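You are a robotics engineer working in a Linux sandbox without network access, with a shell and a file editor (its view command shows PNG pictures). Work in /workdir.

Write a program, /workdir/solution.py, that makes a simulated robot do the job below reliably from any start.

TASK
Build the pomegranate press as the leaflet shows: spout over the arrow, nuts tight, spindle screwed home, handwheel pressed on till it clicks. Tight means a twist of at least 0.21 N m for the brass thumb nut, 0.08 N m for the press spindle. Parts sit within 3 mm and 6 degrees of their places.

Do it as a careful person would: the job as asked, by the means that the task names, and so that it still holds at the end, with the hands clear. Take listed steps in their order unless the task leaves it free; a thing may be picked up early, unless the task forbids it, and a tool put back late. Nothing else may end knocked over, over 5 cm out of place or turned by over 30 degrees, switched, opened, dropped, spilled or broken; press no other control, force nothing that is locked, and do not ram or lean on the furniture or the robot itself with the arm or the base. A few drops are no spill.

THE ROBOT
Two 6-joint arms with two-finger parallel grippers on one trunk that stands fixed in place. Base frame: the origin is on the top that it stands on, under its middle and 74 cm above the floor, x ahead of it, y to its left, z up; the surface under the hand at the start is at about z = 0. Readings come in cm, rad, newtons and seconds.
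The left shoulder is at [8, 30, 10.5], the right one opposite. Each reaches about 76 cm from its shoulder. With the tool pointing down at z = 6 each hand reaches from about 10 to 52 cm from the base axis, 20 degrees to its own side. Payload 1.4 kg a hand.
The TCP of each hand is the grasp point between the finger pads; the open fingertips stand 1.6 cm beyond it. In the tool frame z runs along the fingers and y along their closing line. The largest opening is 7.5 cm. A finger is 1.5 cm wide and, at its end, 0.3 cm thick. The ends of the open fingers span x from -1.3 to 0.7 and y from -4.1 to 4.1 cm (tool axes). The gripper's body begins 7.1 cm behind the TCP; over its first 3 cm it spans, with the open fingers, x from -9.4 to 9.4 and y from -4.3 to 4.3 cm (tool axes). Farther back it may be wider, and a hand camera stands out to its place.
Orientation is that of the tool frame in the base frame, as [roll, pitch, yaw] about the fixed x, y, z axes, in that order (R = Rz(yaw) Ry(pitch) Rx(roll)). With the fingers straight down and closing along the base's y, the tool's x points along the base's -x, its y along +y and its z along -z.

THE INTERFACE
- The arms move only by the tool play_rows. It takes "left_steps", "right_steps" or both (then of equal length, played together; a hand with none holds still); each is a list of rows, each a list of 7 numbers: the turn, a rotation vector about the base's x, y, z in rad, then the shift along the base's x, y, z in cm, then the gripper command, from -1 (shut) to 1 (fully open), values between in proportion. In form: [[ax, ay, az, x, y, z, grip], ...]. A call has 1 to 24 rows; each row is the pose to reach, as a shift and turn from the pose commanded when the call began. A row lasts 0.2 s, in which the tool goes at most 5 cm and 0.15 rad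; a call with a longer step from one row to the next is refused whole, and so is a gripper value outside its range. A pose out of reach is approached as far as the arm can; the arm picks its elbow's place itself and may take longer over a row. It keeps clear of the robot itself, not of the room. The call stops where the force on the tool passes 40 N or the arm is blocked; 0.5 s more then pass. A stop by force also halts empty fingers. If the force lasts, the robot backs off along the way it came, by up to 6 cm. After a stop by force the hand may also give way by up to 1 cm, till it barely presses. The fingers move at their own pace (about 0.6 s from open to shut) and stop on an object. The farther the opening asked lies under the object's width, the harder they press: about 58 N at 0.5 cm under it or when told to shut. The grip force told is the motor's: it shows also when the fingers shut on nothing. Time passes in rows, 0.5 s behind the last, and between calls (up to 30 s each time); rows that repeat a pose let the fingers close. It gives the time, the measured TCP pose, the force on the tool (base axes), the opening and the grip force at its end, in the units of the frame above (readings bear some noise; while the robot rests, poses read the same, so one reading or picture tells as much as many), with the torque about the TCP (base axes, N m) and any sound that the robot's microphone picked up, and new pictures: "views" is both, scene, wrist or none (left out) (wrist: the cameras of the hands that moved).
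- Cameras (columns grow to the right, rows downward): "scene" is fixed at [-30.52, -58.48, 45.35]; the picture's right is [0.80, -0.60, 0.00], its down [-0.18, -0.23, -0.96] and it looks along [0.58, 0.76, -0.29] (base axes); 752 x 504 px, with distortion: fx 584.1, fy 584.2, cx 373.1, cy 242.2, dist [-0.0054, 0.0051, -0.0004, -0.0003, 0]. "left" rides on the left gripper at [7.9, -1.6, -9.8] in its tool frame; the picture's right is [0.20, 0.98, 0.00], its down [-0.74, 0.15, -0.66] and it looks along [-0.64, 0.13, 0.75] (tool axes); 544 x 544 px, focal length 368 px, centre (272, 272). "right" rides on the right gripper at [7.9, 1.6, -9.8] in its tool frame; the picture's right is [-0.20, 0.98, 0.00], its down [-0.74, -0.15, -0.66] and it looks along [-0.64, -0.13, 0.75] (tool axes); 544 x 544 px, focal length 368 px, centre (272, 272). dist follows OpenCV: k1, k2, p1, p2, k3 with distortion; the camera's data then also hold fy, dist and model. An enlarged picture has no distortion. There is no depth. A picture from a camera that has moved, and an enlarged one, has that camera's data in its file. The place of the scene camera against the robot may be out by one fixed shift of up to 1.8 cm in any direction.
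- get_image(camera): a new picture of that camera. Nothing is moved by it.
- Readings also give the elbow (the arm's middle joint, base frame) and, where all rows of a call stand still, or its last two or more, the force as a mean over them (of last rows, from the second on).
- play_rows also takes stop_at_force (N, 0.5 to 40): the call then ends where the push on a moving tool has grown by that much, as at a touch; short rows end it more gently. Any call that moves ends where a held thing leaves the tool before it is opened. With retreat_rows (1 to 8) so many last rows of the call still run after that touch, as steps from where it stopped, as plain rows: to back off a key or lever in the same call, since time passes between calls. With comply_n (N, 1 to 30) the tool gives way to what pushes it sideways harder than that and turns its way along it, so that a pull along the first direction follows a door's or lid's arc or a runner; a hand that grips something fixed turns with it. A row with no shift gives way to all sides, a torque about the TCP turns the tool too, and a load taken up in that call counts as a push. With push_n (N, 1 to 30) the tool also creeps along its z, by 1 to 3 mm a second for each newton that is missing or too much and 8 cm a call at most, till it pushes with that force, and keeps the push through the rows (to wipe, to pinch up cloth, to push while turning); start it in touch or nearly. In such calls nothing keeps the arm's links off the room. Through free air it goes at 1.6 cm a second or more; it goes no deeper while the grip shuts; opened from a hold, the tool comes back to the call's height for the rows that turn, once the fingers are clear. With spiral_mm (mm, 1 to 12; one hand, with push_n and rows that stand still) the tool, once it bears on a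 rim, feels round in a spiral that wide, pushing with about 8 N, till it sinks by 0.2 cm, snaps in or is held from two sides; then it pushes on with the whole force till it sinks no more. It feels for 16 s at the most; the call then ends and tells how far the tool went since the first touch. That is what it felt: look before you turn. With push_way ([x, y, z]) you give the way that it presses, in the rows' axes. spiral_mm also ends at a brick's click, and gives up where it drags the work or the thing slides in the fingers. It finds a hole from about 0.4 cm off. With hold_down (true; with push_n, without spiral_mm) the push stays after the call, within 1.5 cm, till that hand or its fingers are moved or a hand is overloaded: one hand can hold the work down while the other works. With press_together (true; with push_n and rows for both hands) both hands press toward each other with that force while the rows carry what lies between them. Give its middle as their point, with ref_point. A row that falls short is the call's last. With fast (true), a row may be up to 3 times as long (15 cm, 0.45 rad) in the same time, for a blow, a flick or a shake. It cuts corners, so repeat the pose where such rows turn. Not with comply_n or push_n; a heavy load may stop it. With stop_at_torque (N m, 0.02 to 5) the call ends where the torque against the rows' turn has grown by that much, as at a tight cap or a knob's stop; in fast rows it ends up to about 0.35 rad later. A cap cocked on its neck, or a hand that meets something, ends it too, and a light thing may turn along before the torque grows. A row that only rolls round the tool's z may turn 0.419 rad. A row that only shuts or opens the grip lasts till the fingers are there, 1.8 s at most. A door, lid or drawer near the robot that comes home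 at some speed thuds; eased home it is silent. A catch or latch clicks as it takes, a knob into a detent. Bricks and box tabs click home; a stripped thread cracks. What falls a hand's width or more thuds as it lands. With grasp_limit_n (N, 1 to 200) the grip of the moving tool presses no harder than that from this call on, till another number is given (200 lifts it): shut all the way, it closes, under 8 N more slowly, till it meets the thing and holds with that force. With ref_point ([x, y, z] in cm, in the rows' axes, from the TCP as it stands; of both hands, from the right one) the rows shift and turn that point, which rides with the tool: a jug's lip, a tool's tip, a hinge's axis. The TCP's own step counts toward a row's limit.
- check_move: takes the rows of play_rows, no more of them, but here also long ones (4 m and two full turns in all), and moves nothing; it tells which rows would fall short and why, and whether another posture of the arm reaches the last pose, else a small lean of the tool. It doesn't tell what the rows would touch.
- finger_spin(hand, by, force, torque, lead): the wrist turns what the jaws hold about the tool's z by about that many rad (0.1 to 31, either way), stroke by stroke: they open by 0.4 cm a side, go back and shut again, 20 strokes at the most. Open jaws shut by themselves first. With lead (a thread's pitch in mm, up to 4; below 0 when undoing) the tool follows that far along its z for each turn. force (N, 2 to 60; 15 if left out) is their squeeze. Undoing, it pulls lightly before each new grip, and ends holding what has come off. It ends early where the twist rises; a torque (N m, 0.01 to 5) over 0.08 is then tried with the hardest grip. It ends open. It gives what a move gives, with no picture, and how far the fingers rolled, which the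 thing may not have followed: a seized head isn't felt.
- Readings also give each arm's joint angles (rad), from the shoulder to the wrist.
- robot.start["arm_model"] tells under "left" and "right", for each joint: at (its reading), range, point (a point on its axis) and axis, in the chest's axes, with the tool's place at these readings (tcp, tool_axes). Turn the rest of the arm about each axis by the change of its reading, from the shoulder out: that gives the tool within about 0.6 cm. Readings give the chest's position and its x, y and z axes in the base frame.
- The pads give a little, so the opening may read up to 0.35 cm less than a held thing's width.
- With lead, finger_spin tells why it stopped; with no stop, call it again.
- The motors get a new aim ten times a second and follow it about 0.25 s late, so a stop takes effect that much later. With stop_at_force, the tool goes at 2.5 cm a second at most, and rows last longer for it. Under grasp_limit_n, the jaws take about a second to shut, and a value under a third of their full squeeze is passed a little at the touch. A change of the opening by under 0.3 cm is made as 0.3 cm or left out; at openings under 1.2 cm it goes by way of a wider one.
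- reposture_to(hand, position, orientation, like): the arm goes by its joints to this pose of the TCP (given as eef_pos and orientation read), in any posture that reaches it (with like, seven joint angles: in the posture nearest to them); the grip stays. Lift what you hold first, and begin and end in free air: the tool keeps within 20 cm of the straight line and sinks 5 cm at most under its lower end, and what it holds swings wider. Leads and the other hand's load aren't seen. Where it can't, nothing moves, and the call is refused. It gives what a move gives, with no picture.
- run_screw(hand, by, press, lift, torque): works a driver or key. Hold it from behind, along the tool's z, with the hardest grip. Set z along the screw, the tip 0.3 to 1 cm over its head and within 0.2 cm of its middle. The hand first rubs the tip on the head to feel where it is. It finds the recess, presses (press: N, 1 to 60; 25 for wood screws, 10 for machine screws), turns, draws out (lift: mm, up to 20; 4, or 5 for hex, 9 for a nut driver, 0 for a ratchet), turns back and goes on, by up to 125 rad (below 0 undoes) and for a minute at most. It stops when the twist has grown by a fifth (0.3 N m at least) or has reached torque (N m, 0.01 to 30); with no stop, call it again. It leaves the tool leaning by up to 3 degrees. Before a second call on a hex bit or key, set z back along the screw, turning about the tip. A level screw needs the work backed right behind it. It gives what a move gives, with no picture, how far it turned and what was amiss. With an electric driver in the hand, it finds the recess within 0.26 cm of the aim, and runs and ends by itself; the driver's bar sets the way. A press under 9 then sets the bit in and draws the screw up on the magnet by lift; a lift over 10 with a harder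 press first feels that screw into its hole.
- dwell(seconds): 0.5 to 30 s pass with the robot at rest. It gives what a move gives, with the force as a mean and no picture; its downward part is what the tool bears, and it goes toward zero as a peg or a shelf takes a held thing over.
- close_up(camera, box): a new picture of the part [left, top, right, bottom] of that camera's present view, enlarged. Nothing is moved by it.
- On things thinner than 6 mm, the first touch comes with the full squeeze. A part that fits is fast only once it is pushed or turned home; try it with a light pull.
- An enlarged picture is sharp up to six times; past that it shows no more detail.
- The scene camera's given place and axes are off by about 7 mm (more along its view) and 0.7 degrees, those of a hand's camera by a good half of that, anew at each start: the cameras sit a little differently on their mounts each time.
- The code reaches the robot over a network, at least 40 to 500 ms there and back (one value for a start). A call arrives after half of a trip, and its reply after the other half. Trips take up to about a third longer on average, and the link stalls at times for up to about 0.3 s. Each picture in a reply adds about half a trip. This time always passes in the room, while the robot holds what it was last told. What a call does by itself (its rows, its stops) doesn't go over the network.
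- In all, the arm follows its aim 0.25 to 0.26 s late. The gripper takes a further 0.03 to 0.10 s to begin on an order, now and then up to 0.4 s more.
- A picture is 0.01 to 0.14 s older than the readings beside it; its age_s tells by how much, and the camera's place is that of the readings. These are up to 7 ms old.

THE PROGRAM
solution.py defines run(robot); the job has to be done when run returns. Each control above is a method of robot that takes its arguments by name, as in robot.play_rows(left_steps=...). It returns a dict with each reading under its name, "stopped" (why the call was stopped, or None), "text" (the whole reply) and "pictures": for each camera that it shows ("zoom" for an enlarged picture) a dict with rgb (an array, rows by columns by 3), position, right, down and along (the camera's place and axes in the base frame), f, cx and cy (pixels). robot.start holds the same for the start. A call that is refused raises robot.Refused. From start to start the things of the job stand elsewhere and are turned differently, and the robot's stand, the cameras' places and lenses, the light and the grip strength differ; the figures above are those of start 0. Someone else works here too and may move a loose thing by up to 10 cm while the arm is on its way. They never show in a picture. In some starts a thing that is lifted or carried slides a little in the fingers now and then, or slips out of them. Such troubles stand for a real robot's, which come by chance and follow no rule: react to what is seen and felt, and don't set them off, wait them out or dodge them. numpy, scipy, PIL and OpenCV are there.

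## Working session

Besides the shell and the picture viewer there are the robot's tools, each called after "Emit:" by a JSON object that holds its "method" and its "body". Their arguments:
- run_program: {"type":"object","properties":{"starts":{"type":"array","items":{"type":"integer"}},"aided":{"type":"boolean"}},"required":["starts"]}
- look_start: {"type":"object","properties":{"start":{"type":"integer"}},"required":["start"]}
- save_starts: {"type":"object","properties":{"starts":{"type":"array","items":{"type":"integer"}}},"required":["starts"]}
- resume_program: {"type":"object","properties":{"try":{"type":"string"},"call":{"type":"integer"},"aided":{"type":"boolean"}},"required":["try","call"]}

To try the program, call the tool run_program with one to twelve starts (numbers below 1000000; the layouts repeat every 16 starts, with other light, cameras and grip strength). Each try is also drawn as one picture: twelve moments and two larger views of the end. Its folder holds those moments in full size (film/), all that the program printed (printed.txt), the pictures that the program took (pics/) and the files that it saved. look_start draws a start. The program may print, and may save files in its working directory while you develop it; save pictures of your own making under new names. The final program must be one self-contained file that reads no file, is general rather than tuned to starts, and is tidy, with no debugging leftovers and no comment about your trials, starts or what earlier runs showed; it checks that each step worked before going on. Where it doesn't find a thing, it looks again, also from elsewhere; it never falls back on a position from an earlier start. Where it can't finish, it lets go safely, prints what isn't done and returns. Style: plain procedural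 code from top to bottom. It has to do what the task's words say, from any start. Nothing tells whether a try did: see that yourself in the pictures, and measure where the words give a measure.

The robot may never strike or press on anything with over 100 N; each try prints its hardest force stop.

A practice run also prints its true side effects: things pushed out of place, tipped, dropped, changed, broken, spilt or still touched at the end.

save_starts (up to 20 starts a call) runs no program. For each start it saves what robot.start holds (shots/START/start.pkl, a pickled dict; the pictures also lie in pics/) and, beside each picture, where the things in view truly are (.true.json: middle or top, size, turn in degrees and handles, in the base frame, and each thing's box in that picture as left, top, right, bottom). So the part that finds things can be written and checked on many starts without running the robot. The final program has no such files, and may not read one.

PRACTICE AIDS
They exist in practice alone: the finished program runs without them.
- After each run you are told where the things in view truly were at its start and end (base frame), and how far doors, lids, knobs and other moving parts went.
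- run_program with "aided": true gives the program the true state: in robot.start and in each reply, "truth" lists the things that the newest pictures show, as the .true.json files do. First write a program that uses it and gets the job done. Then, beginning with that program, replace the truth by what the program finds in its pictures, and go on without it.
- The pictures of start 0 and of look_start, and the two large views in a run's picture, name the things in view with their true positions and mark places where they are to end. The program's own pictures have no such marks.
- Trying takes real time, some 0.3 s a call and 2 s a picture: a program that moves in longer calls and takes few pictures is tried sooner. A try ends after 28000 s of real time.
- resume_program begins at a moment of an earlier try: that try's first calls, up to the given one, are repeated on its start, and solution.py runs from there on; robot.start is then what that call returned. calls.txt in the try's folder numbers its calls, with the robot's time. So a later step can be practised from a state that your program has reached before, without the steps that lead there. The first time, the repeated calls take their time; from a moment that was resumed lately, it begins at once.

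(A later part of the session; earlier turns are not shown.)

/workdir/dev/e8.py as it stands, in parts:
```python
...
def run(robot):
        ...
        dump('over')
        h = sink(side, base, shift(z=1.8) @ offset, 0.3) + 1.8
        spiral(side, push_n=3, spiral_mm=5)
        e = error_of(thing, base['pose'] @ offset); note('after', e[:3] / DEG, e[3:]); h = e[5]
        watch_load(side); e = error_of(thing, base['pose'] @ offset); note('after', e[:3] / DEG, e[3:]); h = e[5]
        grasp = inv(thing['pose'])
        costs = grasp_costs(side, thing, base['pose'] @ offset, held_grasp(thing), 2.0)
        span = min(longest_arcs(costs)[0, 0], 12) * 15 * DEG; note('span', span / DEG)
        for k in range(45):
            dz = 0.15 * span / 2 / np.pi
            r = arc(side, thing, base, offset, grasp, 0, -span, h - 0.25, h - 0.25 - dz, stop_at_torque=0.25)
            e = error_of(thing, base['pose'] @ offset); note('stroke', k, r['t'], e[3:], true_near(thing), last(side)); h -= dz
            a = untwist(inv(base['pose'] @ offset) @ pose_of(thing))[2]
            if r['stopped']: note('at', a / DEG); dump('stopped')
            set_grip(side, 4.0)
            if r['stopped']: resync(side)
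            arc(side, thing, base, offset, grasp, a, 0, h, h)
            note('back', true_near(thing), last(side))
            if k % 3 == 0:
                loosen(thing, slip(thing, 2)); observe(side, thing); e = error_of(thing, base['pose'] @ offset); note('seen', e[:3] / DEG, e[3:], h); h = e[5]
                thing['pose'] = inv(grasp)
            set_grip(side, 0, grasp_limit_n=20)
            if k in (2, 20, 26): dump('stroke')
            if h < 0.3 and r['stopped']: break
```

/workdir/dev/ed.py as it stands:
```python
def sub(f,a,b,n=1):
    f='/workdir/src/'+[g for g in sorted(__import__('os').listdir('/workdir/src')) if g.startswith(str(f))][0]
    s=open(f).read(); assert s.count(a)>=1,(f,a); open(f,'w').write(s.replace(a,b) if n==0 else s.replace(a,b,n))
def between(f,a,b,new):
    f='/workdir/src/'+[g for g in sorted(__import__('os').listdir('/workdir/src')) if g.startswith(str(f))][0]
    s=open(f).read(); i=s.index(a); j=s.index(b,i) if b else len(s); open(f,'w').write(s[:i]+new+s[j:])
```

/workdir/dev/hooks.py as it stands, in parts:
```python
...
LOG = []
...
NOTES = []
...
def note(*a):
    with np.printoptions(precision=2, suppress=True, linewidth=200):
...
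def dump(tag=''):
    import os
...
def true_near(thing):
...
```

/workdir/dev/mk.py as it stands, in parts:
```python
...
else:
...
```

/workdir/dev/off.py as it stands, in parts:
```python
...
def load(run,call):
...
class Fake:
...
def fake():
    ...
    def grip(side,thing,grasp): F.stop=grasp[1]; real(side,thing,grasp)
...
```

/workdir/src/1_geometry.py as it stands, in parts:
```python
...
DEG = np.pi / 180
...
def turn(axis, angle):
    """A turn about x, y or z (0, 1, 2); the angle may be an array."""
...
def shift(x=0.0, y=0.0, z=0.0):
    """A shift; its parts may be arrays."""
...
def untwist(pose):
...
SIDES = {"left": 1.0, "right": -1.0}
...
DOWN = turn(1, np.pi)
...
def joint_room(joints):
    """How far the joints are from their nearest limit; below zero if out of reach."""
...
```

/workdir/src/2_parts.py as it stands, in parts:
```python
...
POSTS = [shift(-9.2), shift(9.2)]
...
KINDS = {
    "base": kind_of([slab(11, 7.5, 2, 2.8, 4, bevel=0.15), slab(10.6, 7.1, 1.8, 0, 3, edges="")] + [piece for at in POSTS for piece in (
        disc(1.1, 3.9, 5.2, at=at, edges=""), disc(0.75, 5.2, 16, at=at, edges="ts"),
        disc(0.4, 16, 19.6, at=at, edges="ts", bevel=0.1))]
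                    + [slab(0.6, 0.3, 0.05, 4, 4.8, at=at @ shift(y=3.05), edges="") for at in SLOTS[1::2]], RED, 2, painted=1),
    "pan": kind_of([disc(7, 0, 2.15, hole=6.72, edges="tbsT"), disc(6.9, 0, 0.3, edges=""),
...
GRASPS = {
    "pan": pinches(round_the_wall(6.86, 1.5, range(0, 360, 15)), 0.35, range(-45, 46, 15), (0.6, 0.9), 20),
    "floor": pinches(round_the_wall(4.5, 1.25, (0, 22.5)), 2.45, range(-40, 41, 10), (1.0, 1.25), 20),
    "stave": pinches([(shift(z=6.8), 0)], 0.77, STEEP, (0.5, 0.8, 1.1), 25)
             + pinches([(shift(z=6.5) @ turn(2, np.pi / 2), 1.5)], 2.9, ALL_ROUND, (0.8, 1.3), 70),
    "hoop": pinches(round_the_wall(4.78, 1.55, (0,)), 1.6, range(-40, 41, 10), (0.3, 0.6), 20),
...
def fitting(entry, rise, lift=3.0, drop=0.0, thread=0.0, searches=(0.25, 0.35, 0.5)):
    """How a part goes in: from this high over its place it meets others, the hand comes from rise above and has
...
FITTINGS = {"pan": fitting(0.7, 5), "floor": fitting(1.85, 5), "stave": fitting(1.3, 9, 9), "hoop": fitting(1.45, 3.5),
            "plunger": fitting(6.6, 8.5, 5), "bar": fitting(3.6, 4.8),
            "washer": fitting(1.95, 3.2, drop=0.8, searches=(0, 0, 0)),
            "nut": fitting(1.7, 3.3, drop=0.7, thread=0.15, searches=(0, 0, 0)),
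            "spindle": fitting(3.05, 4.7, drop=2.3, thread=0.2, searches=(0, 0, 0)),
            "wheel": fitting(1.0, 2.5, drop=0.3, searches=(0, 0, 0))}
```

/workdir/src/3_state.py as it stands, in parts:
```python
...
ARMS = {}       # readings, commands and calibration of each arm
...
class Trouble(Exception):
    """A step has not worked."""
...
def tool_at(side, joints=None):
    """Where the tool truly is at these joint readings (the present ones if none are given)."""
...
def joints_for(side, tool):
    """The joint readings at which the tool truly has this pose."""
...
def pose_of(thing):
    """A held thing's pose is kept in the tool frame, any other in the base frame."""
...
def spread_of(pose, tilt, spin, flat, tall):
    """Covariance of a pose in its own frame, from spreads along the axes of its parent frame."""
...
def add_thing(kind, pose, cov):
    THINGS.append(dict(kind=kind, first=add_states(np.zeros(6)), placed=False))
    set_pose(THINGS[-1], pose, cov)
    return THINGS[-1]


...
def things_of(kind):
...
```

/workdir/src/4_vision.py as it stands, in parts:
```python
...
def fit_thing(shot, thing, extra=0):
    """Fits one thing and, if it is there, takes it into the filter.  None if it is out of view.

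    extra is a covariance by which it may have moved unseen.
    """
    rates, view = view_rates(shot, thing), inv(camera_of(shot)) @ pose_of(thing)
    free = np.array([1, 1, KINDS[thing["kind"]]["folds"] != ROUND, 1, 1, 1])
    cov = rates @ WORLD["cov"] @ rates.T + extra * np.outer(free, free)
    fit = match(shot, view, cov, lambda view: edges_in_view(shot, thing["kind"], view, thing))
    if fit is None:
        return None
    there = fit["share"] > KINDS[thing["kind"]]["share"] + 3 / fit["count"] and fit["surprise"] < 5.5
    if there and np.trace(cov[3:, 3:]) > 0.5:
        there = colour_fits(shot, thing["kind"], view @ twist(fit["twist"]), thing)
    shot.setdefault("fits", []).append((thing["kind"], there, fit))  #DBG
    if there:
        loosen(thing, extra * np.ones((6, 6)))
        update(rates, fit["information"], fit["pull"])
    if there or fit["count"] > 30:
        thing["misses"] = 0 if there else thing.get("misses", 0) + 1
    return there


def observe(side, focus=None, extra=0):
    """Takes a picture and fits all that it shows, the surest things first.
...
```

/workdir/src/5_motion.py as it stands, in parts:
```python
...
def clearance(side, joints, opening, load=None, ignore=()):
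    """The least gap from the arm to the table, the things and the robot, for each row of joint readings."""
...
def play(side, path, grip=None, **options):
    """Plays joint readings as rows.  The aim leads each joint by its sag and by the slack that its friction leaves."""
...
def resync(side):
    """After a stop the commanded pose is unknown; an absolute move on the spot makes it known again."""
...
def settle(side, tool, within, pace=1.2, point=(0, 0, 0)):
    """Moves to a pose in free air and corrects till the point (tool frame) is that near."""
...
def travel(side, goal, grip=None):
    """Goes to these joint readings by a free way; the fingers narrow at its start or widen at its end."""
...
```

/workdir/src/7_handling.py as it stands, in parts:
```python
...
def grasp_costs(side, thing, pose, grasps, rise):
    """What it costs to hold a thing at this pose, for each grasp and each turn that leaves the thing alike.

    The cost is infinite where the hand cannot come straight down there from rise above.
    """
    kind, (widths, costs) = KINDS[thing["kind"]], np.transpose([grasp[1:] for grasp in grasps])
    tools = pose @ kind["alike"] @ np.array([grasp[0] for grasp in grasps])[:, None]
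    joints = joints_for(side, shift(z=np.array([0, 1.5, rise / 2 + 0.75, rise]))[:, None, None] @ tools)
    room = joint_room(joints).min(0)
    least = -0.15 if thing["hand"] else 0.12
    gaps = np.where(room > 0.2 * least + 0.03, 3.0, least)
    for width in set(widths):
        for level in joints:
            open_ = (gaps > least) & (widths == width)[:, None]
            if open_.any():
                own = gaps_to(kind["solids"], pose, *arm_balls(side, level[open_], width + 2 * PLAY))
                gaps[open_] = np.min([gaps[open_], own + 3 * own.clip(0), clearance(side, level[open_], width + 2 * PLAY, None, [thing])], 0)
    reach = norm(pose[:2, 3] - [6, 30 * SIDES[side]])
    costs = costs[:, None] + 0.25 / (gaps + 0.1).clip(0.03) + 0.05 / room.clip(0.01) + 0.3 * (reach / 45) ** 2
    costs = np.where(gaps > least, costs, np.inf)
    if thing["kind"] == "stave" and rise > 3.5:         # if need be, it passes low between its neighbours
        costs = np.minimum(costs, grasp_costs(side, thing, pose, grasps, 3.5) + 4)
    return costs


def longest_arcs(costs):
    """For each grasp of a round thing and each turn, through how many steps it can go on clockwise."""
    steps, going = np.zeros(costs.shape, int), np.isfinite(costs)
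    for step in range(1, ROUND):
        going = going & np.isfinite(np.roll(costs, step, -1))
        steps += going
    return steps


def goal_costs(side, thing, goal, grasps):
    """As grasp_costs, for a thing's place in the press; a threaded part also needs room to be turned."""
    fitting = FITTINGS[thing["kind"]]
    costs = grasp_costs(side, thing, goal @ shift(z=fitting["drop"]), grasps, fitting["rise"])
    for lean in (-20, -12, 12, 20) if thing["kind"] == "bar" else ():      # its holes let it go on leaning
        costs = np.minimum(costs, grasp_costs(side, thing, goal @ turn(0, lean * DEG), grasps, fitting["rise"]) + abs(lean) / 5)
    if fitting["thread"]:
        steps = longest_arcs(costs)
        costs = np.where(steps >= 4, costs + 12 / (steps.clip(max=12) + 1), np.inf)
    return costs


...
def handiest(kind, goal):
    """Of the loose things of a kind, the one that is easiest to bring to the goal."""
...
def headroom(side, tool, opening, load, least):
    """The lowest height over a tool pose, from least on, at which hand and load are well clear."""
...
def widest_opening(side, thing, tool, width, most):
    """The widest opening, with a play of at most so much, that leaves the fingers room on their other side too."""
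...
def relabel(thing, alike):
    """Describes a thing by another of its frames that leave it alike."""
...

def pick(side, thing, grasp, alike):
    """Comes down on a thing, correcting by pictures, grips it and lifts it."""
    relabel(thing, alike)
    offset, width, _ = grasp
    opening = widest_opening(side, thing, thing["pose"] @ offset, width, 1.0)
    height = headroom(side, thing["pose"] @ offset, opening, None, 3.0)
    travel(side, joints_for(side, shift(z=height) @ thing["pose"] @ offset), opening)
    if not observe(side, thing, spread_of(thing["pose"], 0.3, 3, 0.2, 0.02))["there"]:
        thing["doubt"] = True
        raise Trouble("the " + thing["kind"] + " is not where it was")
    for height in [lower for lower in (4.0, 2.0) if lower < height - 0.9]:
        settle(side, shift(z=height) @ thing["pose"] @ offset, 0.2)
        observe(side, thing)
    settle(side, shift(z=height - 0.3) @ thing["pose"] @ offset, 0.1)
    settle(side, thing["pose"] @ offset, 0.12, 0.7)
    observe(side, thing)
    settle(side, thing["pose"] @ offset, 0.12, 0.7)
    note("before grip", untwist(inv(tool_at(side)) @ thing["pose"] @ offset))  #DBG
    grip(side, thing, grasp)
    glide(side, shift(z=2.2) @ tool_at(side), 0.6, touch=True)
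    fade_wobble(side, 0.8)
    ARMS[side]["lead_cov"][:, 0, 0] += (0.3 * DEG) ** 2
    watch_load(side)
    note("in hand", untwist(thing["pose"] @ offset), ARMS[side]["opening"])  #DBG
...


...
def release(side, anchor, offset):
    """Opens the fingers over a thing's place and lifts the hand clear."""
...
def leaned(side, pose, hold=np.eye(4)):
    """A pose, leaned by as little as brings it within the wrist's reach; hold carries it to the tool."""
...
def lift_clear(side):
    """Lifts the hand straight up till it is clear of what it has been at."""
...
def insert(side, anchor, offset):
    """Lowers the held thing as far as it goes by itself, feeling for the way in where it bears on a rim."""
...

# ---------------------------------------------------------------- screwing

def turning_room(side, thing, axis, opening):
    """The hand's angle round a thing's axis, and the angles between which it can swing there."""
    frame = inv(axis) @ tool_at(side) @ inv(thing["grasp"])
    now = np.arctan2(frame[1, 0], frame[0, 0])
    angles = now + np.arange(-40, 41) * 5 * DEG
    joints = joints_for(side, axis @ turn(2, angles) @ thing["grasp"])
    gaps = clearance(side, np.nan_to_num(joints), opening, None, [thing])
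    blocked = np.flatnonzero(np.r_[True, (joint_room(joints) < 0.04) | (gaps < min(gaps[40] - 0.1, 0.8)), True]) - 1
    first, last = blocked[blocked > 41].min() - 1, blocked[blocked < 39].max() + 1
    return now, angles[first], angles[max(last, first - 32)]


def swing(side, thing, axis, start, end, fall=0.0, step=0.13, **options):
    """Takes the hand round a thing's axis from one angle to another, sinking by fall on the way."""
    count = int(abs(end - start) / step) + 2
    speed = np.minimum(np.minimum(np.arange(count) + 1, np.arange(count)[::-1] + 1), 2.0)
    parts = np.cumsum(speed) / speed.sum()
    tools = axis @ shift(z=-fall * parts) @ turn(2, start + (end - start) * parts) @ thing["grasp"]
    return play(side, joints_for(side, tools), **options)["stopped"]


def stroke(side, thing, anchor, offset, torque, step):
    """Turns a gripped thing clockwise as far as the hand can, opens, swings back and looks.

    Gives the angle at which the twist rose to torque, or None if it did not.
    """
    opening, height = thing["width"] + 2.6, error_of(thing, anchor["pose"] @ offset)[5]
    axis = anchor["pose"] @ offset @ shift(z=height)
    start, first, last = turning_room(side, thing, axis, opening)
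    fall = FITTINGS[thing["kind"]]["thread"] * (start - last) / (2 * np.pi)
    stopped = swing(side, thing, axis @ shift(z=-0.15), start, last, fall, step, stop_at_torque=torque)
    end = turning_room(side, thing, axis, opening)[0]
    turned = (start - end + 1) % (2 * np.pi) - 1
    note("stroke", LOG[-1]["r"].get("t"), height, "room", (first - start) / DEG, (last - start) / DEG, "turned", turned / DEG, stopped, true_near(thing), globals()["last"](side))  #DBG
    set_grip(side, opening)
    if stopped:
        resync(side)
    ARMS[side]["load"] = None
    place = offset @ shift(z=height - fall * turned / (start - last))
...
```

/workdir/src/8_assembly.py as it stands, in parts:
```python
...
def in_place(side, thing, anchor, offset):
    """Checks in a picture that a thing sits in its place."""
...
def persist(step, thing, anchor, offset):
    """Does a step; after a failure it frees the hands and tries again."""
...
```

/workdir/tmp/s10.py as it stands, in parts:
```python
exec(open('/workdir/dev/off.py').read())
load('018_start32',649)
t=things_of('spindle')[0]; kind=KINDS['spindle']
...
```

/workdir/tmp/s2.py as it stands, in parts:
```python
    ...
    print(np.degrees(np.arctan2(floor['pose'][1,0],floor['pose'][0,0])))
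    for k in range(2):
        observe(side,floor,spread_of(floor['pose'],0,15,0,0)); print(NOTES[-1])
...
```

```bash
cd /workdir; cut -c1-300 runs/019_start32/notes.txt | head -60
```

```text
649: resumed 649 0.01
650: sink 0.10 [-0.26 -0.13  0.  ] [-0.05 -0.   -0.1 ] T[30.0, 37.2, 19.8] y125.0 t1 F[2.6, 0.3, 4.0] M[0.02, 0.14, -0.05] w2.58
651: sink 0.30 [-0.59 -0.43 -0.  ] [-0.06 -0.    0.04] T[30.0, 37.2, 19.6] y126.0 t0 F[0.1, -0.7, 3.3] M[0.0, 0.24, 0.0] w2.53
652: sink 0 [-0.26 -0.24  0.  ] [0.02 0.07 0.  ] T[30.0, 37.2, 19.6] y126.0 t0 F[-4.2, -0.2, -4.7] M[-0.08, -0.5, -0.05] w2.53
653: stroke 1150.60 0.75 room 20.00 -105.00 turned 103.86 False T[30.0, 37.2, 19.6] y23.0 t0 F[-2.0, -0.6, -2.8] M[-0.36, 0.08, 0.1] w2.53
655: back T[30.0, 37.2, 19.6] y23.0 t0 F[-4.3, 2.9, -3.2] M[-0.01, -0.01, -0.04] w5.33
656: fits bar:1.00/115/1.7 wheel:0.86/64/1.3 washe:0.88/46/1.1 nut:0.91/87/0.7
656: seen [-0.24  0.69  0.  ] [-0.02  0.01  0.75]
656:   settle [0.12 0.12 0.25] 0.29 [ 0.07 -0.37 -0.01 -0.28  0.34  0.13] [0.23 0.61 0.57 0.44 0.34 0.24]
657:   settle [-0.09  0.09 -0.13] 0.19 [ 0.13 -0.31 -0.14 -0.19  0.33  0.22] [0.24 0.61 0.53 0.47 0.34 0.28]
658: shut 2.70 F[0.9, 1.3, -0.7] M[-0.1, 0.06, -0.02] w2.7 T[30.0, 37.2, 19.6] y23.0 t0
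659: stroke 1167.50 0.75 room 5.00 -125.00 turned 124.46 False T[30.0, 37.2, 19.6] y-106.0 t0 F[-1.0, -3.9, 0.0] M[0.08, 0.02, 0.05] w2.65
661: back T[30.0, 37.2, 19.6] y-106.0 t0 F[-2.4, 2.3, -2.5] M[-0.09, 0.0, -0.07] w5.35
662: fits bar:0.99/117/1.2 wheel:0.92/64/0.6 washe:0.85/44/0.8 nut:0.90/87/0.6
662: seen [-0.1  0.6 -0. ] [-0.01  0.02  0.69]
662:   settle [0.06 0.09 0.27] 0.45 [ 0.13 -0.31 -0.14 -0.19  0.33  0.22] [0.24 0.61 0.53 0.47 0.34 0.28]
663:   settle [0.04 0.05 0.07] 0.26 [ 0.12 -0.31 -0.11 -0.18  0.27  0.2 ] [0.24 0.61 0.54 0.47 0.33 0.27]
664: shut 2.70 F[1.3, 0.5, 2.3] M[-0.11, 0.04, -0.04] w2.7 T[30.0, 37.2, 19.6] y-106.0 t0
665: stroke 1186.10 0.69 room 5.00 -130.00 turned 129.49 False T[30.0, 37.2, 19.5] y121.0 t0 F[-2.1, -4.3, -4.1] M[0.09, -0.01, 0.09] w2.67
667: SAYS left hand out of reach, approached as far as the arm can row 20 (row 20: joint 4 at its end (1 is at the shoulder); short by 0.2 cm and 0.07 rad)
667: back T[30.0, 37.2, 19.5] y121.0 t0 F[-0.4, 1.0, 0.6] M[-0.06, 0.02, -0.03] w5.38
668: fits bar:0.98/118/1.4 wheel:0.88/65/0.2 washe:0.84/44/0.6 nut:0.91/87/0.6
668: seen [-0.    0.57 -0.  ] [-0.01  0.02  0.64]
668:   settle [0.15 0.13 0.17] 3.84 [ 0.12 -0.31 -0.11 -0.18  0.27  0.2 ] [0.24 0.61 0.54 0.47 0.33 0.27]
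Traceback (most recent call last):
  File "solution.py", line 1815, in run
    try: inner(Spy(robot))
         ~~~~~^^^^^^^^^^^^
  File "solution.py", line 1881, in run
    screwing(side, thing, base, offset, [0.15, 0.2, 0.3, 0.3, 0.45, 0.6])
    ~~~~~~~~^^^^^^^^^^^^^^^^^^^^^^^^^^^^^^^^^^^^^^^^^^^^^^^^^^^^^^^^^^^^^
  File "solution.py", line 1867, in screwing
    t = stroke(side, thing, base, offset, torques[stops], 0.13 if not stops else 0.04)
  File "solution.py", line 1674, in stroke
    settle(side, anchor["pose"] @ offset @ shift(z=error[5]) @ turn(2, first) @ thing["grasp"], 0.15, 0.7)
    ~~~~~~^^^^^^^^^^^^^^^^^^^^^^^^^^^^^^^^^^^^^^^^^^^^^^^^^^^^^^^^^^^^^^^^^^^^^^^^^^^^^^^^^^^^^^^^^^^^^^^^
  File "solution.py", line 1112, in settle
    glide(side, tool, pace)
    ~~~~~^^^^^^^^^^^^^^^^^^
  File "solution.py", line 1098, in glide
    path = straight(side, tool)
  File "solution.py", line 1092, in straight
    raise Trouble("a straight move is out of reach")
<run_path>.Trouble: a straight move is out of reach

668: DUMP state0668.pkl crash
```

```bash
cd /workdir; cat > tmp/p1.py <<'EOF'
exec(open('/workdir/dev/ed.py').read())
between(7,'def longest_arcs','def goal_costs','')
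sub(7,'''    """As grasp_costs, for a thing's place in the press; a threaded part also needs room to be turned."""''','''    """As grasp_costs, for a thing's place in the press."""''')
between(7,'''    if fitting["thread"]:''','    return costs\n\n\ndef free','')
between(7,'def pick(','    grip(side, thing, grasp)','''def come_down_on(side, thing, grasp, alike):
    """Brings the open fingers round a thing, correcting by pictures."""
    relabel(thing, alike)
    offset, width, _ = grasp
    opening = widest_opening(side, thing, thing["pose"] @ offset, width, 1.0)
    height = headroom(side, thing["pose"] @ offset, opening, None, 3.0)
    travel(side, joints_for(side, leaned(side, shift(z=height) @ thing["pose"] @ offset)), opening)
    if not observe(side, thing, spread_of(thing["pose"], 0.3, 3, 0.2, 0.02))["there"]:
        thing["doubt"] = True
        raise Trouble("the " + thing["kind"] + " is not where it was")
    for height in [lower for lower in (4.0, 2.0) if lower < height - 0.9]:
        settle(side, shift(z=height) @ thing["pose"] @ offset, 0.2)
        observe(side, thing)
    settle(side, leaned(side, shift(z=height - 0.3) @ thing["pose"] @ offset), 0.1)
    settle(side, thing["pose"] @ offset, 0.12, 0.7)
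    observe(side, thing)
    settle(side, thing["pose"] @ offset, 0.12, 0.7)
    note("before grip", untwist(inv(tool_at(side)) @ thing["pose"] @ offset))  #DBG


def pick(side, thing, grasp, alike):
    """Grips a thing and lifts it."""
    offset, width, _ = grasp
    come_down_on(side, thing, grasp, alike)
''')
between(7,'# ---------------------------------------------------------------- screwing',None,'''# ---------------------------------------------------------------- screwing

def turning_grasp(thing):
    """The hand, the grasp and the thing's turn for it that allow the longest stroke."""
    grasps = [(offset, width + 1.5, cost) for offset, width, cost in GRASPS[thing["kind"]]]
    costs = np.array([grasp_costs(side, thing, thing["pose"], grasps, 2.0) for side in SIDES])
    going, steps = np.isfinite(costs), np.ones(costs.shape)
    for step in range(1, 12):
        going = going & np.isfinite(np.roll(costs, step, -1)) & np.isfinite(np.roll(costs, -step, -1))
        steps += going
    if not np.isfinite(costs).any():
        raise Trouble("the hand cannot get at the " + thing["kind"])
    side, grasp, alike = np.unravel_index(np.argmin(0.3 * costs + 20 / steps.clip(max=6)), costs.shape)
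    note("turning", side, untwist(grasps[grasp][0] @ DOWN), steps[side, grasp, alike])  #DBG
    return list(SIDES)[side], GRASPS[thing["kind"]][grasp], KINDS[thing["kind"]]["alike"][alike]


def turning_room(side, thing, offset, opening):
    """The angles about a thing's axis between which the open hand can swing, clockwise from the first."""
    angles = np.arange(-36, 37) * 5 * DEG
    joints = joints_for(side, thing["pose"] @ shift(z=0.3) @ turn(2, angles) @ offset)
    gaps = clearance(side, np.nan_to_num(joints), opening, None, [thing])
    free = (joint_room(joints) > 0.06) & (gaps > min(gaps[36] - 0.15, 0.8))
    ends = np.flatnonzero(np.diff(np.r_[False, free, False])).reshape(-1, 2) - [0, 1]
    if not len(ends):
        raise Trouble("the hand has no room to turn the " + thing["kind"])
    last, first = angles[ends[np.argmin(np.abs(ends.mean(1) - 36) - np.diff(ends)[:, 0] / 2)]]
    return first, max(last, first - 165 * DEG)


def angle_round(side, thing, offset):
    """How far the hand has gone round a thing's axis."""
    frame = inv(thing["pose"]) @ tool_at(side) @ inv(offset)
    return np.arctan2(frame[1, 0], frame[0, 0])


def swing(side, thing, offset, end, heights, step=0.13, **options):
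    """Takes the hand round a thing's axis to an angle, passing through these heights over its grasp."""
    start = angle_round(side, thing, offset)
    count = int(abs(end - start) / step) + 2
    speed = np.minimum(np.minimum(np.arange(count) + 1, np.arange(count)[::-1] + 1), 2.0)
    parts = np.cumsum(speed) / speed.sum()
    heights = np.interp(parts, np.linspace(0, 1, len(heights)), heights)
    tools = thing["pose"] @ shift(z=heights) @ turn(2, start + (end - start) * parts) @ offset
    return play(side, joints_for(side, tools), **options)["stopped"]


def stroke(side, thing, grasp, torque, firmly):
    """Swings back, looks, grips a threaded thing and turns it clockwise till the twist has risen to torque.

    Gives the angle that it was turned by, and whether the twist has ended the stroke.
    """
    offset, width, _ = grasp
    set_grip(side, width + 2.4)
    if ARMS[side]["astray"]:
        resync(side)
    first, last = turning_room(side, thing, offset, width + 2.4)
    swing(side, thing, offset, first, (0.1, 0.25, 0.25, 0))
    if not observe(side, thing, spread_of(thing["pose"], 0.3, 0, 0.02, 0.08))["there"] and thing["misses"] > 2:
        thing["doubt"] = True
        raise Trouble("the " + thing["kind"] + " is not to be seen between the fingers")
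    settle(side, leaned(side, thing["pose"] @ turn(2, first) @ offset), 0.2, 0.7)
    if abs(set_grip(side, 0, grasp_limit_n=200 if firmly else 20) - width) > 0.5:
        raise Trouble("the fingers have not got the " + thing["kind"])
    start, lead = angle_round(side, thing, offset), FITTINGS[thing["kind"]]["thread"] / (2 * np.pi)
    note("shut", true_near(thing), globals()["last"](side))  #DBG
    stopped = swing(side, thing, offset, last, (-0.15, -0.15 - lead * (start - last)), 0.04 if firmly else 0.13,
                    stop_at_torque=torque)
    turned = start - angle_round(side, thing, offset)
    thing["pose"] = thing["pose"] @ shift(z=-lead * turned)
    note("stroke", LOG[-1]["r"].get("t"), thing["pose"][2, 3], "room", first / DEG, last / DEG, "turned", turned / DEG, stopped, true_near(thing), globals()["last"](side))  #DBG
    return turned, bool(stopped)
''')
sub(2,'''"nut": fitting(1.7, 3.3, drop=0.7, thread=0.15, searches=(0, 0, 0))''','''"nut": fitting(0.95, 2.5, thread=0.125, searches=(0, 0, 0))''')
sub(2,'''"spindle": fitting(3.05, 4.7, drop=2.3, thread=0.2, searches=(0, 0, 0))''','''"spindle": fitting(1.0, 2.5, thread=0.175, searches=(0, 0, 0))''')
sub(4,'''    if there or fit["count"] > 30:
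        thing["misses"] = 0 if there else thing.get("misses", 0) + 1
''','''    if there or fit["count"] > 30:
        thing["misses"] = 0 if there else thing.get("misses", 0) + 1
''')
sub(3,'placed=False))','placed=False, misses=0))')
EOF
python tmp/p1.py
cat > dev/e9.py <<'EOF'
def screwing(thing, torques):
    side, grasp, alike = turning_grasp(thing)
    come_down_on(side, thing, grasp, alike)
    stops = 0
    for k in range(45):
        turned, stopped = stroke(side, thing, grasp, torques[stops], stops > 0)
        if stopped:
            stops += 1
            if stops == len(torques): break
    set_grip(side, 5.2, grasp_limit_n=200); resync(side); observe(side, thing); note('final', thing['pose'][:3, 3], true_near(thing)); lift_clear(side); thing['placed'] = True; dump(thing['kind'])
def run(robot):
    call = resume(robot)
    base, bar = things_of('base')[0], things_of('bar')[0]
    side = 'left'; thing = ARMS[side]['load']
    post = min([p @ shift(z=18.68) for p in POSTS], key=lambda p: norm((base['pose'] @ p - pose_of(thing))[:3, 3]))
    offset = min(post @ KINDS['nut']['alike'], key=lambda o: norm(base['pose'] @ o - pose_of(thing)))
    insert(side, base, offset); release(side, base, offset); in_place(side, thing, base, offset); thing['placed'] = True
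    screwing(thing, [0.15, 0.2, 0.3, 0.3, 0.45, 0.6])
    post = [p @ shift(z=18.68) for p in POSTS if norm((base['pose'] @ p - thing['pose'])[:2, 3]) > 3][0]
    thing = handiest('nut', base['pose'] @ post)
    persist(set_in, thing, base, post)
    screwing(thing, [0.2, 0.3])
EOF
python dev/mk.py dev/e9.py 018_start32 649
cat > tmp/s9.py <<'EOF'
exec(open('/workdir/dev/off.py').read())
exec(open('/workdir/dev/e9.py').read().replace('range(45)','range(2)'))
resume=lambda r:0; dump=lambda *a:0; last=lambda s:''
load('018_start32',649); F=fake(); NOTES[:]=[]
real_set=set_grip
def set_grip(side,o,**k):
    F.stop=2.76 if 'grasp_limit_n' in k and o==0 else F.stop
    return real_set(side,o,**k)
t0=time.time()
try: run(F)
except Exception: print(traceback.format_exc()[-900:])
print('\n'.join(n for n in NOTES if any(k in n for k in('plan','turning','TROUBLE','sink','stroke')))); print(time.time()-t0)
EOF
python tmp/s9.py
```

```text
1903 lines
650: sink 0.10 [ 0. -0. -0.] [ 0.   0.  -0.1]  
651: sink 0.30 [ 0. -0. -0.] [ 0.   0.  -0.3]  
652: sink 0 [ 0. -0. -0.] [ 0.  0. -0.]  
654: turning 0 [ 0.   -0.52  0.   -0.45  0.    1.78] 4.00
663: stroke None 18.65 room 60.00 -60.00 turned 120.00 False  
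667: stroke None 18.61 room 60.00 -60.00 turned 120.00 False  
670: plan nut 0 2.11 1.16 grasp [ 0.   -0.35  0.   -0.36  0.    1.86] False
681: sink 0.10 [-0.  0. -0.] [-0.  -0.  -0.1]  
682: sink 0.30 [-0.  0. -0.] [-0.  -0.  -0.3]  
683: sink 0 [-0. -0. -0.] [ 0.  0. -0.]  
685: turning 0 [ 0.   -0.52  0.   -0.45  0.    1.78] 4.00
694: stroke None 18.65 room 65.00 -55.00 turned 120.00 False  
698: stroke None 18.61 room 65.00 -55.00 turned 120.00 False  
2.2390201091766357
```

Emit:
{"method": "resume_program", "body": {"try": "018_start32", "call": 649, "aided": true}}

```text
start 32: the program ran to its end; ended at 1832 s after 274 calls; force stops 0; side effects: none; picture: runs/020_start32/film.png
truly, at the start (base frame, cm): juice pan middle [11.7, 54.2, 1.1], turned -34.0 degrees; basket floor middle [43.6, 48.6, 0.9], turned -101.0 degrees; oak stave middle [23.0, 10.9, 4.3], turned -101.0 degrees; oak stave middle [22.2, 6.4, 4.3], turned -101.0 degrees; oak stave middle [21.3, 2.0, 4.3], turned -101.0 degrees; oak stave middle [20.4, -2.4, 4.3], turned -101.0 degrees; oak stave middle [27.7, 9.9, 4.3], turned -101.0 degrees; oak stave middle [26.9, 5.5, 4.3], turned -101.0 degrees; oak stave middle [26.0, 1.1, 4.3], turned -101.0 degrees; oak stave middle [25.1, -3.3, 4.3], turned -101.0 degrees; basket hoop middle [39.8, 9.2, 0.9], turned -86.0 degrees; pressing plunger middle [38.9, 62.1, 4.2], turned -79.0 degrees; crossbar middle [42.6, 28.2, 0.8], turned -90.0 degrees; washer middle [41.1, -3.0, 2.7], turned -90.0 degrees; washer middle [41.1, -7.0, 2.7], turned -90.0 degrees; brass thumb nut middle [14.5, 3.8, 1.0], turned -57.0 degrees
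truly, at the end (base frame, cm): juice pan middle [28.7, 28.0, 5.1], turned -92.0 degrees; basket floor middle [29.8, 28.0, 5.3], turned -91.0 degrees; oak stave middle [25.4, 28.0, 8.6], turned -91.0 degrees; oak stave middle [32.9, 24.8, 8.6], turned 45.0 degrees; oak stave middle [26.7, 31.1, 8.6], turned 45.0 degrees; oak stave middle [32.9, 31.0, 8.6], turned -46.0 degrees; oak stave middle [34.2, 27.9, 8.6], turned -90.0 degrees; oak stave middle [29.8, 32.4, 8.6], turned 0.0 degrees; oak stave middle [29.7, 23.6, 8.5], turned 0.0 degrees; oak stave middle [26.6, 24.9, 8.5], turned -45.0 degrees; basket hoop middle [29.8, 27.9, 11.8], turned -86.0 degrees; pressing plunger middle [29.8, 28.0, 10.4], turned -123.0 degrees; crossbar middle [29.9, 27.9, 16.8], turned 90.0 degrees; washer middle [29.9, 37.2, 17.7], turned -53.0 degrees; washer middle [29.9, 18.8, 17.7], turned -82.0 degrees; brass thumb nut middle [30.0, 37.2, 18.9], turned 115.0 degrees
calls 274 cpu 20
```

```bash
cd /workdir; grep -vE "settle|fits" runs/020_start32/notes.txt | cut -c1-230
```

```text
649: resumed 649 0.04
650: sink 0.10 [-0.49 -0.31  0.  ] [-0.04 -0.03 -0.08] T[30.0, 37.2, 19.8] y126.0 t1 F[2.1, 1.0, 2.3] M[-0.05, 0.03, 0.01] w2.55
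651: sink 0.30 [-0.24 -0.41 -0.  ] [0.01 0.01 0.01] T[30.0, 37.2, 19.6] y126.0 t0 F[0.0, -0.6, 5.5] M[-0.06, 0.16, 0.02] w2.53
652: sink 0 [-0.15 -0.29 -0.  ] [-0.04 -0.02  0.03] T[30.0, 37.2, 19.6] y126.0 t0 F[-3.0, 0.9, -3.2] M[0.04, -0.05, -0.05] w2.53
655: RESULT nut [-0.25 -0.56 -0.  ] [ 0.07 -0.01 -0.03] T[30.0, 37.2, 19.6] y126.0 t0 
655: turning 0 [ 0.   -0.52  0.   -0.45  0.    1.78] 4.00
663: before grip [ 0.   -0.   -0.    0.04 -0.03  0.02]
667: shut T[30.0, 37.2, 19.6] y126.0 t0 F[-0.3, -0.8, -0.6] M[0.0, 0.0, -0.01] w2.76
668: stroke 1172.60 18.68 room 65.00 -60.00 turned 124.23 False T[30.0, 37.2, 19.6] y3.0 t0 F[-0.8, -2.2, -0.9] M[-0.06, 0.15, 0.07] w2.74
672: shut T[30.0, 37.2, 19.6] y3.0 t0 F[-0.5, 0.5, 0.2] M[-0.04, -0.04, -0.04] w2.63
673: stroke 1189.10 18.65 room 60.00 -60.00 turned 119.38 False T[30.0, 37.2, 19.6] y-112.0 t0 F[-1.0, -1.8, 0.1] M[-0.06, -0.07, 0.09] w2.58
677: shut T[30.0, 37.2, 19.6] y-112.0 t0 F[-2.3, 0.5, -1.2] M[0.01, -0.12, 0.0] w2.73
678: stroke 1204.80 18.61 room 60.00 -60.00 turned 119.80 False T[30.0, 37.2, 19.5] y127.0 t0 F[-3.2, -2.9, -0.2] M[0.07, -0.07, 0.06] w2.72
682: shut T[30.0, 37.2, 19.5] y127.0 t0 F[-0.7, 1.7, 0.0] M[-0.08, -0.04, -0.07] w2.72
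683: stroke 1220.70 18.57 room 60.00 -60.00 turned 119.44 False T[30.0, 37.2, 19.5] y11.0 t0 F[-1.3, -2.4, -0.3] M[-0.07, 0.03, 0.13] w2.72
687: shut T[30.0, 37.2, 19.5] y10.0 t0 F[-2.5, 2.7, 0.6] M[-0.08, -0.02, -0.05] w2.59
688: stroke 1236.40 18.53 room 60.00 -60.00 turned 119.63 False T[30.0, 37.2, 19.4] y-112.0 t0 F[-0.1, -1.0, -0.3] M[0.04, -0.02, 0.13] w2.58
692: shut T[30.0, 37.2, 19.4] y-112.0 t0 F[0.3, 1.6, 0.6] M[-0.11, -0.05, -0.04] w2.73
693: stroke 1252.30 18.49 room 60.00 -60.00 turned 119.47 False T[30.0, 37.2, 19.4] y128.0 t0 F[0.9, -0.1, 0.3] M[-0.06, 0.1, 0.1] w2.73
697: shut T[30.0, 37.2, 19.4] y128.0 t0 F[-2.2, 2.6, 0.1] M[-0.06, -0.11, -0.05] w2.73
698: stroke 1267.90 18.45 room 60.00 -60.00 turned 119.48 False T[30.0, 37.2, 19.4] y11.0 t0 F[-1.7, -2.5, 0.7] M[-0.01, 0.11, 0.11] w2.72
702: shut T[30.0, 37.2, 19.4] y11.0 t0 F[0.9, 0.8, 0.7] M[-0.04, -0.06, -0.03] w2.6
703: stroke 1284.60 18.41 room 60.00 -60.00 turned 119.70 False T[30.0, 37.2, 19.3] y-112.0 t0 F[-1.0, -1.4, 0.3] M[0.0, -0.04, 0.09] w2.58
707: shut T[30.0, 37.2, 19.3] y-112.0 t0 F[-0.8, 2.0, -0.6] M[-0.1, -0.04, -0.09] w2.73
708: stroke 1301.20 18.37 room 60.00 -60.00 turned 119.32 False T[30.0, 37.2, 19.3] y128.0 t0 F[-3.6, -5.4, 0.7] M[0.06, 0.06, 0.12] w2.73
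712: shut T[30.0, 37.2, 19.3] y128.0 t0 F[-1.8, 1.9, -0.8] M[-0.08, -0.14, -0.02] w2.74
713: stroke 1317.10 18.31 room 65.00 -60.00 turned 124.44 False T[30.0, 37.2, 19.2] y5.0 t0 F[-1.0, -2.3, -0.1] M[0.04, -0.06, 0.04] w2.74
717: shut T[30.0, 37.2, 19.2] y5.0 t0 F[-2.4, -0.5, 0.0] M[0.03, -0.04, -0.02] w2.66
718: stroke 1331.70 18.26 room 65.00 -60.00 turned 124.24 False T[30.0, 37.2, 19.2] y-112.0 t0 F[0.1, -3.5, -0.9] M[0.01, 0.19, 0.07] w2.58
722: shut T[30.0, 37.2, 19.2] y-112.0 t0 F[0.0, -0.5, -0.5] M[0.02, -0.13, 0.0] w2.69
723: stroke 1347.50 18.22 room 65.00 -60.00 turned 124.63 False T[30.0, 37.2, 19.1] y121.0 t0 F[-0.9, -3.2, -0.4] M[0.11, -0.05, 0.07] w2.67
727: shut T[30.0, 37.2, 19.1] y121.0 t0 F[-2.4, 1.3, 0.1] M[0.04, -0.04, -0.01] w2.73
728: stroke 1362.90 18.17 room 65.00 -60.00 turned 124.68 False T[30.0, 37.2, 19.1] y-5.0 t0 F[-1.9, -4.1, -0.9] M[-0.06, 0.1, 0.09] w2.73
732: shut T[30.0, 37.2, 19.1] y-5.0 t0 F[-0.5, 1.2, -0.4] M[-0.14, -0.05, -0.04] w2.73
733: stroke 1379.60 18.14 room 65.00 -60.00 turned 124.45 False T[30.0, 37.2, 19.1] y-126.0 t0 F[-0.9, -3.5, 0.3] M[0.0, 0.1, 0.07] w2.72
737: shut T[30.0, 37.2, 19.1] y-126.0 t0 F[-2.7, 0.9, 0.3] M[-0.04, -0.15, -0.06] w2.6
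738: stroke 1395.90 18.10 room 65.00 -60.00 turned 124.57 False T[30.0, 37.2, 19.0] y113.0 t0 F[-1.4, -2.8, 0.4] M[-0.05, -0.01, 0.11] w2.58
742: shut T[30.0, 37.2, 19.0] y113.0 t0 F[-1.2, 0.6, 0.2] M[0.06, 0.08, 0.02] w2.69
743: stroke 1411.90 18.05 room 65.00 -60.00 turned 124.36 False T[30.0, 37.2, 19.0] y-15.0 t0 F[-2.2, -3.1, 0.0] M[-0.04, 0.08, 0.12] w2.67
747: shut T[30.0, 37.2, 19.0] y-15.0 t0 F[-1.6, 1.4, 0.4] M[-0.01, -0.07, 0.0] w2.73
748: stroke 1427.70 18.01 room 65.00 -60.00 turned 124.51 False T[30.0, 37.2, 18.9] y-140.0 t0 F[-1.7, -2.6, -0.1] M[-0.02, 0.21, 0.1] w2.73
753: shut T[30.0, 37.2, 18.9] y-140.0 t0 F[0.1, -0.1, 0.4] M[0.13, -0.06, -0.03] w2.73
754: STOP play_rows stopped in row 15 (left hand): the torque grew by the amount asked; the commanded pose is now the measured one
754: SAYS stopped in row 15 (left hand) the torque grew by the amount asked; the commanded pose is now the measured one
754: stroke 1442.80 17.98 room 65.00 -60.00 turned 102.03 stopped in row 15 (left hand): the torque grew by the amount asked; the commanded pose is now the measured one T[30.0, 37.2, 18.9] y125.0 t0 F[0.9, -0.9, 0.8] M[0.19, 0.1, 
759: shut T[30.0, 37.2, 18.9] y125.0 t0 F[-3.7, -0.2, -0.1] M[0.05, -0.28, -0.05] w2.69
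760: STOP play_rows stopped in row 3 (left hand): the torque grew by the amount asked; the commanded pose is now the measured one
760: SAYS stopped in row 3 (left hand) the torque grew by the amount asked; the commanded pose is now the measured one
760: stroke 1452.20 17.98 room 65.00 -60.00 turned 1.66 stopped in row 3 (left hand): the torque grew by the amount asked; the commanded pose is now the measured one T[30.0, 37.2, 18.9] y123.0 t0 F[-1.8, 0.6, 0.4] M[0.06, 0.01, -0
765: shut T[30.0, 37.2, 18.9] y123.0 t0 F[1.0, 0.6, 2.9] M[-0.1, 0.13, -0.03] w2.7
766: STOP play_rows stopped in row 3 (left hand): the torque grew by the amount asked; the commanded pose is now the measured one
766: SAYS stopped in row 3 (left hand) the torque grew by the amount asked; the commanded pose is now the measured one
766: stroke 1458.70 17.98 room 65.00 -60.00 turned 2.09 stopped in row 3 (left hand): the torque grew by the amount asked; the commanded pose is now the measured one T[30.0, 37.2, 18.9] y121.0 t0 F[-1.7, -0.4, -1.4] M[0.12, 0.08, 
771: shut T[30.0, 37.2, 18.9] y121.0 t0 F[-0.2, 0.7, 0.6] M[-0.12, -0.02, -0.06] w2.69
772: STOP play_rows stopped in row 3 (left hand): the torque grew by the amount asked; the commanded pose is now the measured one
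772: SAYS stopped in row 3 (left hand) the torque grew by the amount asked; the commanded pose is now the measured one
772: stroke 1465.40 17.98 room 65.00 -60.00 turned 1.10 stopped in row 3 (left hand): the torque grew by the amount asked; the commanded pose is now the measured one T[30.0, 37.2, 18.9] y120.0 t0 F[-2.3, 0.6, -2.6] M[-0.04, 0.01, 
777: shut T[30.0, 37.2, 18.9] y120.0 t0 F[-2.3, -0.4, -0.1] M[0.01, -0.08, -0.03] w2.69
778: STOP play_rows stopped in row 3 (left hand): the torque grew by the amount asked; the commanded pose is now the measured one
778: SAYS stopped in row 3 (left hand) the torque grew by the amount asked; the commanded pose is now the measured one
778: stroke 1472.30 17.98 room 65.00 -60.00 turned 2.41 stopped in row 3 (left hand): the torque grew by the amount asked; the commanded pose is now the measured one T[30.0, 37.2, 18.9] y118.0 t0 F[-0.9, 0.3, -1.1] M[0.08, 0.23, 0
783: shut T[30.0, 37.2, 18.9] y118.0 t0 F[-0.4, -0.6, 1.2] M[-0.08, 0.12, 0.02] w2.67
784: STOP play_rows stopped in row 3 (left hand): the torque grew by the amount asked; the commanded pose is now the measured one
784: SAYS stopped in row 3 (left hand) the torque grew by the amount asked; the commanded pose is now the measured one
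784: stroke 1479.20 17.98 room 65.00 -60.00 turned 2.99 stopped in row 3 (left hand): the torque grew by the amount asked; the commanded pose is now the measured one T[30.0, 37.2, 18.9] y115.0 t0 F[0.1, -0.3, 0.1] M[0.01, 0.07, 0.
787: final [29.46 37.59 17.98] T[30.0, 37.2, 18.9] y115.0 t0
788: DUMP state0788.pkl nut
788: plan nut 0 2.10 1.16 grasp [ 0.   -0.35  0.   -0.36  0.    1.86] False
798: before grip [ 0.   -0.    0.   -0.12 -0.03 -0.03]
801: in hand [ 0.    0.02 -0.   -0.16  0.01 -0.05] 2.53
806: line up [-0.38  0.18 -0.  ] [0.01 0.01 0.05] T[29.9, 18.8, 22.4] y175.0 t0
809: line up [-0.27  0.16  0.  ] [-0.02  0.08 -0.06] T[29.9, 18.9, 21.0] y175.0 t0
810: sink 0.10 [-0.13 -0.35  0.  ] [ 0.07  0.07 -0.06] T[30.0, 18.9, 19.9] y175.0 t1 F[3.9, -1.3, 2.8] M[-0.03, 0.08, -0.05] w2.53
811: sink 0.30 [-0.19 -1.04  0.  ] [ 0.14  0.01 -0.03] T[30.0, 18.8, 19.6] y175.0 t0 F[3.8, 1.1, 4.5] M[-0.25, 0.59, -0.06] w2.53
812: sink 0 [-0.22 -0.64  0.  ] [ 0.13  0.03 -0.01] T[30.0, 18.8, 19.6] y175.0 t0 F[-2.8, 2.9, -6.1] M[-0.28, -0.21, 0.01] w2.53
815: RESULT nut [ 0.33 -0.33  0.  ] [ 0.04  0.05 -0.04] T[30.0, 18.8, 19.6] y175.0 t0 
815: DUMP state0815.pkl nut
815: turning 0 [ 0.   -0.52  0.   -0.45  0.    1.78] 4.00
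823: before grip [-0.   -0.   -0.    0.04  0.04 -0.04]
827: shut T[30.0, 37.2, 18.9] y115.0 t0 F[-0.2, 0.7, -0.4] M[0.02, -0.03, 0.01] w2.74
828: stroke 1545.30 18.71 room 65.00 -55.00 turned 119.48 False T[30.0, 37.2, 18.9] y115.0 t0 F[-5.1, -2.1, -0.3] M[0.12, -0.03, 0.13] w2.74
832: shut T[30.0, 37.2, 18.9] y115.0 t0 F[-1.2, 1.4, 0.1] M[-0.06, -0.12, -0.02] w2.58
833: stroke 1562.30 18.68 room 65.00 -55.00 turned 119.18 False T[30.0, 37.2, 18.9] y115.0 t0 F[-1.9, 0.3, 0.7] M[0.01, 0.14, 0.07] w2.58
837: shut T[30.0, 37.2, 18.9] y115.0 t0 F[-0.7, 2.9, 0.2] M[-0.15, -0.05, 0.01] w2.73
838: stroke 1577.60 18.64 room 65.00 -55.00 turned 119.16 False T[30.0, 37.2, 18.9] y115.0 t0 F[-3.3, 0.1, -0.7] M[0.05, 0.12, 0.12] w2.72
842: shut T[30.0, 37.2, 18.9] y115.0 t0 F[-2.6, 1.6, 0.2] M[-0.07, -0.02, -0.02] w2.72
843: stroke 1593.10 18.60 room 65.00 -55.00 turned 119.39 False T[30.0, 37.2, 18.9] y115.0 t0 F[-2.7, -0.2, -0.3] M[-0.04, 0.06, 0.08] w2.72
847: shut T[30.0, 37.2, 18.9] y115.0 t0 F[-0.3, 0.7, -0.4] M[-0.07, 0.01, -0.01] w2.58
848: stroke 1609.70 18.55 room 65.00 -55.00 turned 119.04 False T[30.0, 37.2, 18.9] y115.0 t0 F[-2.5, 0.0, 0.6] M[0.01, 0.11, 0.07] w2.58
852: shut T[30.0, 37.2, 18.9] y115.0 t0 F[0.0, 1.4, 1.2] M[-0.05, 0.09, -0.06] w2.73
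853: stroke 1625.30 18.52 room 65.00 -55.00 turned 119.39 False T[30.0, 37.2, 18.9] y115.0 t0 F[-1.8, -0.5, -0.5] M[0.09, 0.03, 0.07] w2.72
857: shut T[30.0, 37.2, 18.9] y115.0 t0 F[-0.1, -0.2, -0.1] M[-0.01, 0.0, 0.01] w2.73
858: stroke 1640.40 18.48 room 65.00 -55.00 turned 118.93 False T[30.0, 37.2, 18.9] y115.0 t0 F[-1.9, -0.1, 0.6] M[-0.02, 0.09, 0.09] w2.72
862: shut T[30.0, 37.2, 18.9] y115.0 t0 F[0.3, 1.5, -0.5] M[-0.12, 0.03, -0.01] w2.6
863: stroke 1657.20 18.44 room 65.00 -55.00 turned 118.98 False T[30.0, 37.2, 18.9] y115.0 t0 F[-2.9, -0.9, -0.6] M[0.01, 0.03, 0.07] w2.58
867: shut T[30.0, 18.8, 19.3] y-61.0 t0 F[-1.7, 3.3, 0.6] M[-0.21, -0.08, -0.06] w2.7
868: stroke 1674.60 18.41 room 70.00 -55.00 turned 124.32 False T[30.0, 18.8, 19.3] y172.0 t0 F[-3.1, -1.9, 0.2] M[0.07, 0.12, 0.07] w2.67
872: shut T[30.0, 18.8, 19.3] y172.0 t0 F[-0.6, 1.9, 0.2] M[-0.08, 0.05, 0.01] w2.74
873: stroke 1690.50 18.36 room 70.00 -60.00 turned 129.36 False T[30.0, 18.8, 19.2] y42.0 t0 F[-3.5, -1.0, -0.2] M[0.09, 0.15, 0.09] w2.74
877: shut T[30.0, 18.8, 19.2] y42.0 t0 F[-1.1, 2.3, -0.2] M[-0.12, 0.03, -0.02] w2.74
878: stroke 1707.10 18.32 room 70.00 -60.00 turned 129.01 False T[30.0, 18.8, 19.2] y-86.0 t0 F[-2.2, -0.8, 0.3] M[0.04, 0.2, 0.1] w2.74
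882: shut T[30.0, 18.8, 19.2] y-86.0 t0 F[0.3, 1.8, 0.2] M[-0.09, 0.08, -0.03] w2.72
883: stroke 1723.90 18.29 room 70.00 -60.00 turned 129.16 False T[30.0, 18.8, 19.1] y149.0 t0 F[-2.0, -1.0, -0.1] M[0.04, 0.04, 0.1] w2.7
887: shut T[30.0, 18.8, 19.1] y149.0 t0 F[0.8, 1.7, 0.6] M[-0.08, 0.03, -0.05] w2.62
888: stroke 1740.30 18.25 room 70.00 -60.00 turned 128.82 False T[30.0, 18.8, 19.1] y24.0 t0 F[-2.8, -0.2, -0.4] M[0.06, 0.14, 0.12] w2.58
892: shut T[30.0, 18.8, 19.1] y23.0 t0 F[-0.9, 3.3, 0.1] M[-0.14, -0.1, 0.02] w2.65
893: stroke 1756.80 18.21 room 70.00 -60.00 turned 129.11 False T[30.0, 18.8, 19.1] y-111.0 t0 F[-3.2, 0.1, 1.0] M[0.04, 0.0, 0.09] w2.58
897: shut T[30.0, 18.8, 19.1] y-111.0 t0 F[0.9, 1.3, -1.0] M[0.06, 0.14, 0.03] w2.65
898: stroke 1773.30 18.16 room 70.00 -60.00 turned 129.50 False T[30.0, 18.8, 19.0] y114.0 t0 F[-0.8, -0.9, 0.6] M[0.05, -0.12, 0.12] w2.58
902: shut T[30.0, 18.8, 19.0] y114.0 t0 F[-0.1, 2.0, 0.1] M[0.08, 0.1, 0.02] w2.66
903: stroke 1789.50 18.11 room 70.00 -60.00 turned 129.21 False T[30.0, 18.8, 19.0] y-18.0 t0 F[-5.0, -1.0, 0.0] M[0.01, -0.11, 0.08] w2.62
907: shut T[30.0, 18.8, 19.0] y-18.0 t0 F[-0.6, 3.5, -0.6] M[-0.16, 0.01, -0.08] w2.69
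908: stroke 1805.80 18.07 room 70.00 -60.00 turned 129.21 False T[30.0, 18.8, 18.9] y-150.0 t0 F[-3.9, -1.2, -0.1] M[0.13, 0.15, 0.1] w2.66
912: shut T[30.0, 18.8, 18.9] y-150.0 t0 F[0.1, 1.2, -0.3] M[-0.2, -0.07, -0.06] w2.72
913: STOP play_rows stopped in row 8 (left hand): the torque grew by the amount asked; the commanded pose is now the measured one
913: SAYS stopped in row 8 (left hand) the torque grew by the amount asked; the commanded pose is now the measured one
913: stroke 1819.60 18.06 room 70.00 -60.00 turned 47.82 stopped in row 8 (left hand): the torque grew by the amount asked; the commanded pose is now the measured one T[30.0, 18.8, 18.9] y161.0 t0 F[-0.6, 0.6, 0.1] M[-0.13, -0.03,
918: shut T[30.0, 18.8, 18.9] y161.0 t0 F[0.8, -0.8, 0.5] M[0.18, 0.11, 0.11] w2.62
919: STOP play_rows stopped in row 3 (left hand): the torque grew by the amount asked; the commanded pose is now the measured one
919: SAYS stopped in row 3 (left hand) the torque grew by the amount asked; the commanded pose is now the measured one
919: stroke 1827.60 18.06 room 70.00 -60.00 turned 3.14 stopped in row 3 (left hand): the torque grew by the amount asked; the commanded pose is now the measured one T[30.0, 18.8, 18.9] y157.0 t0 F[-0.7, 2.2, -0.4] M[0.16, 0.07, 0
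922: final [29.71 19.22 18.06] T[30.0, 37.2, 18.9] y115.0 t0
923: DUMP state0923.pkl nut
```

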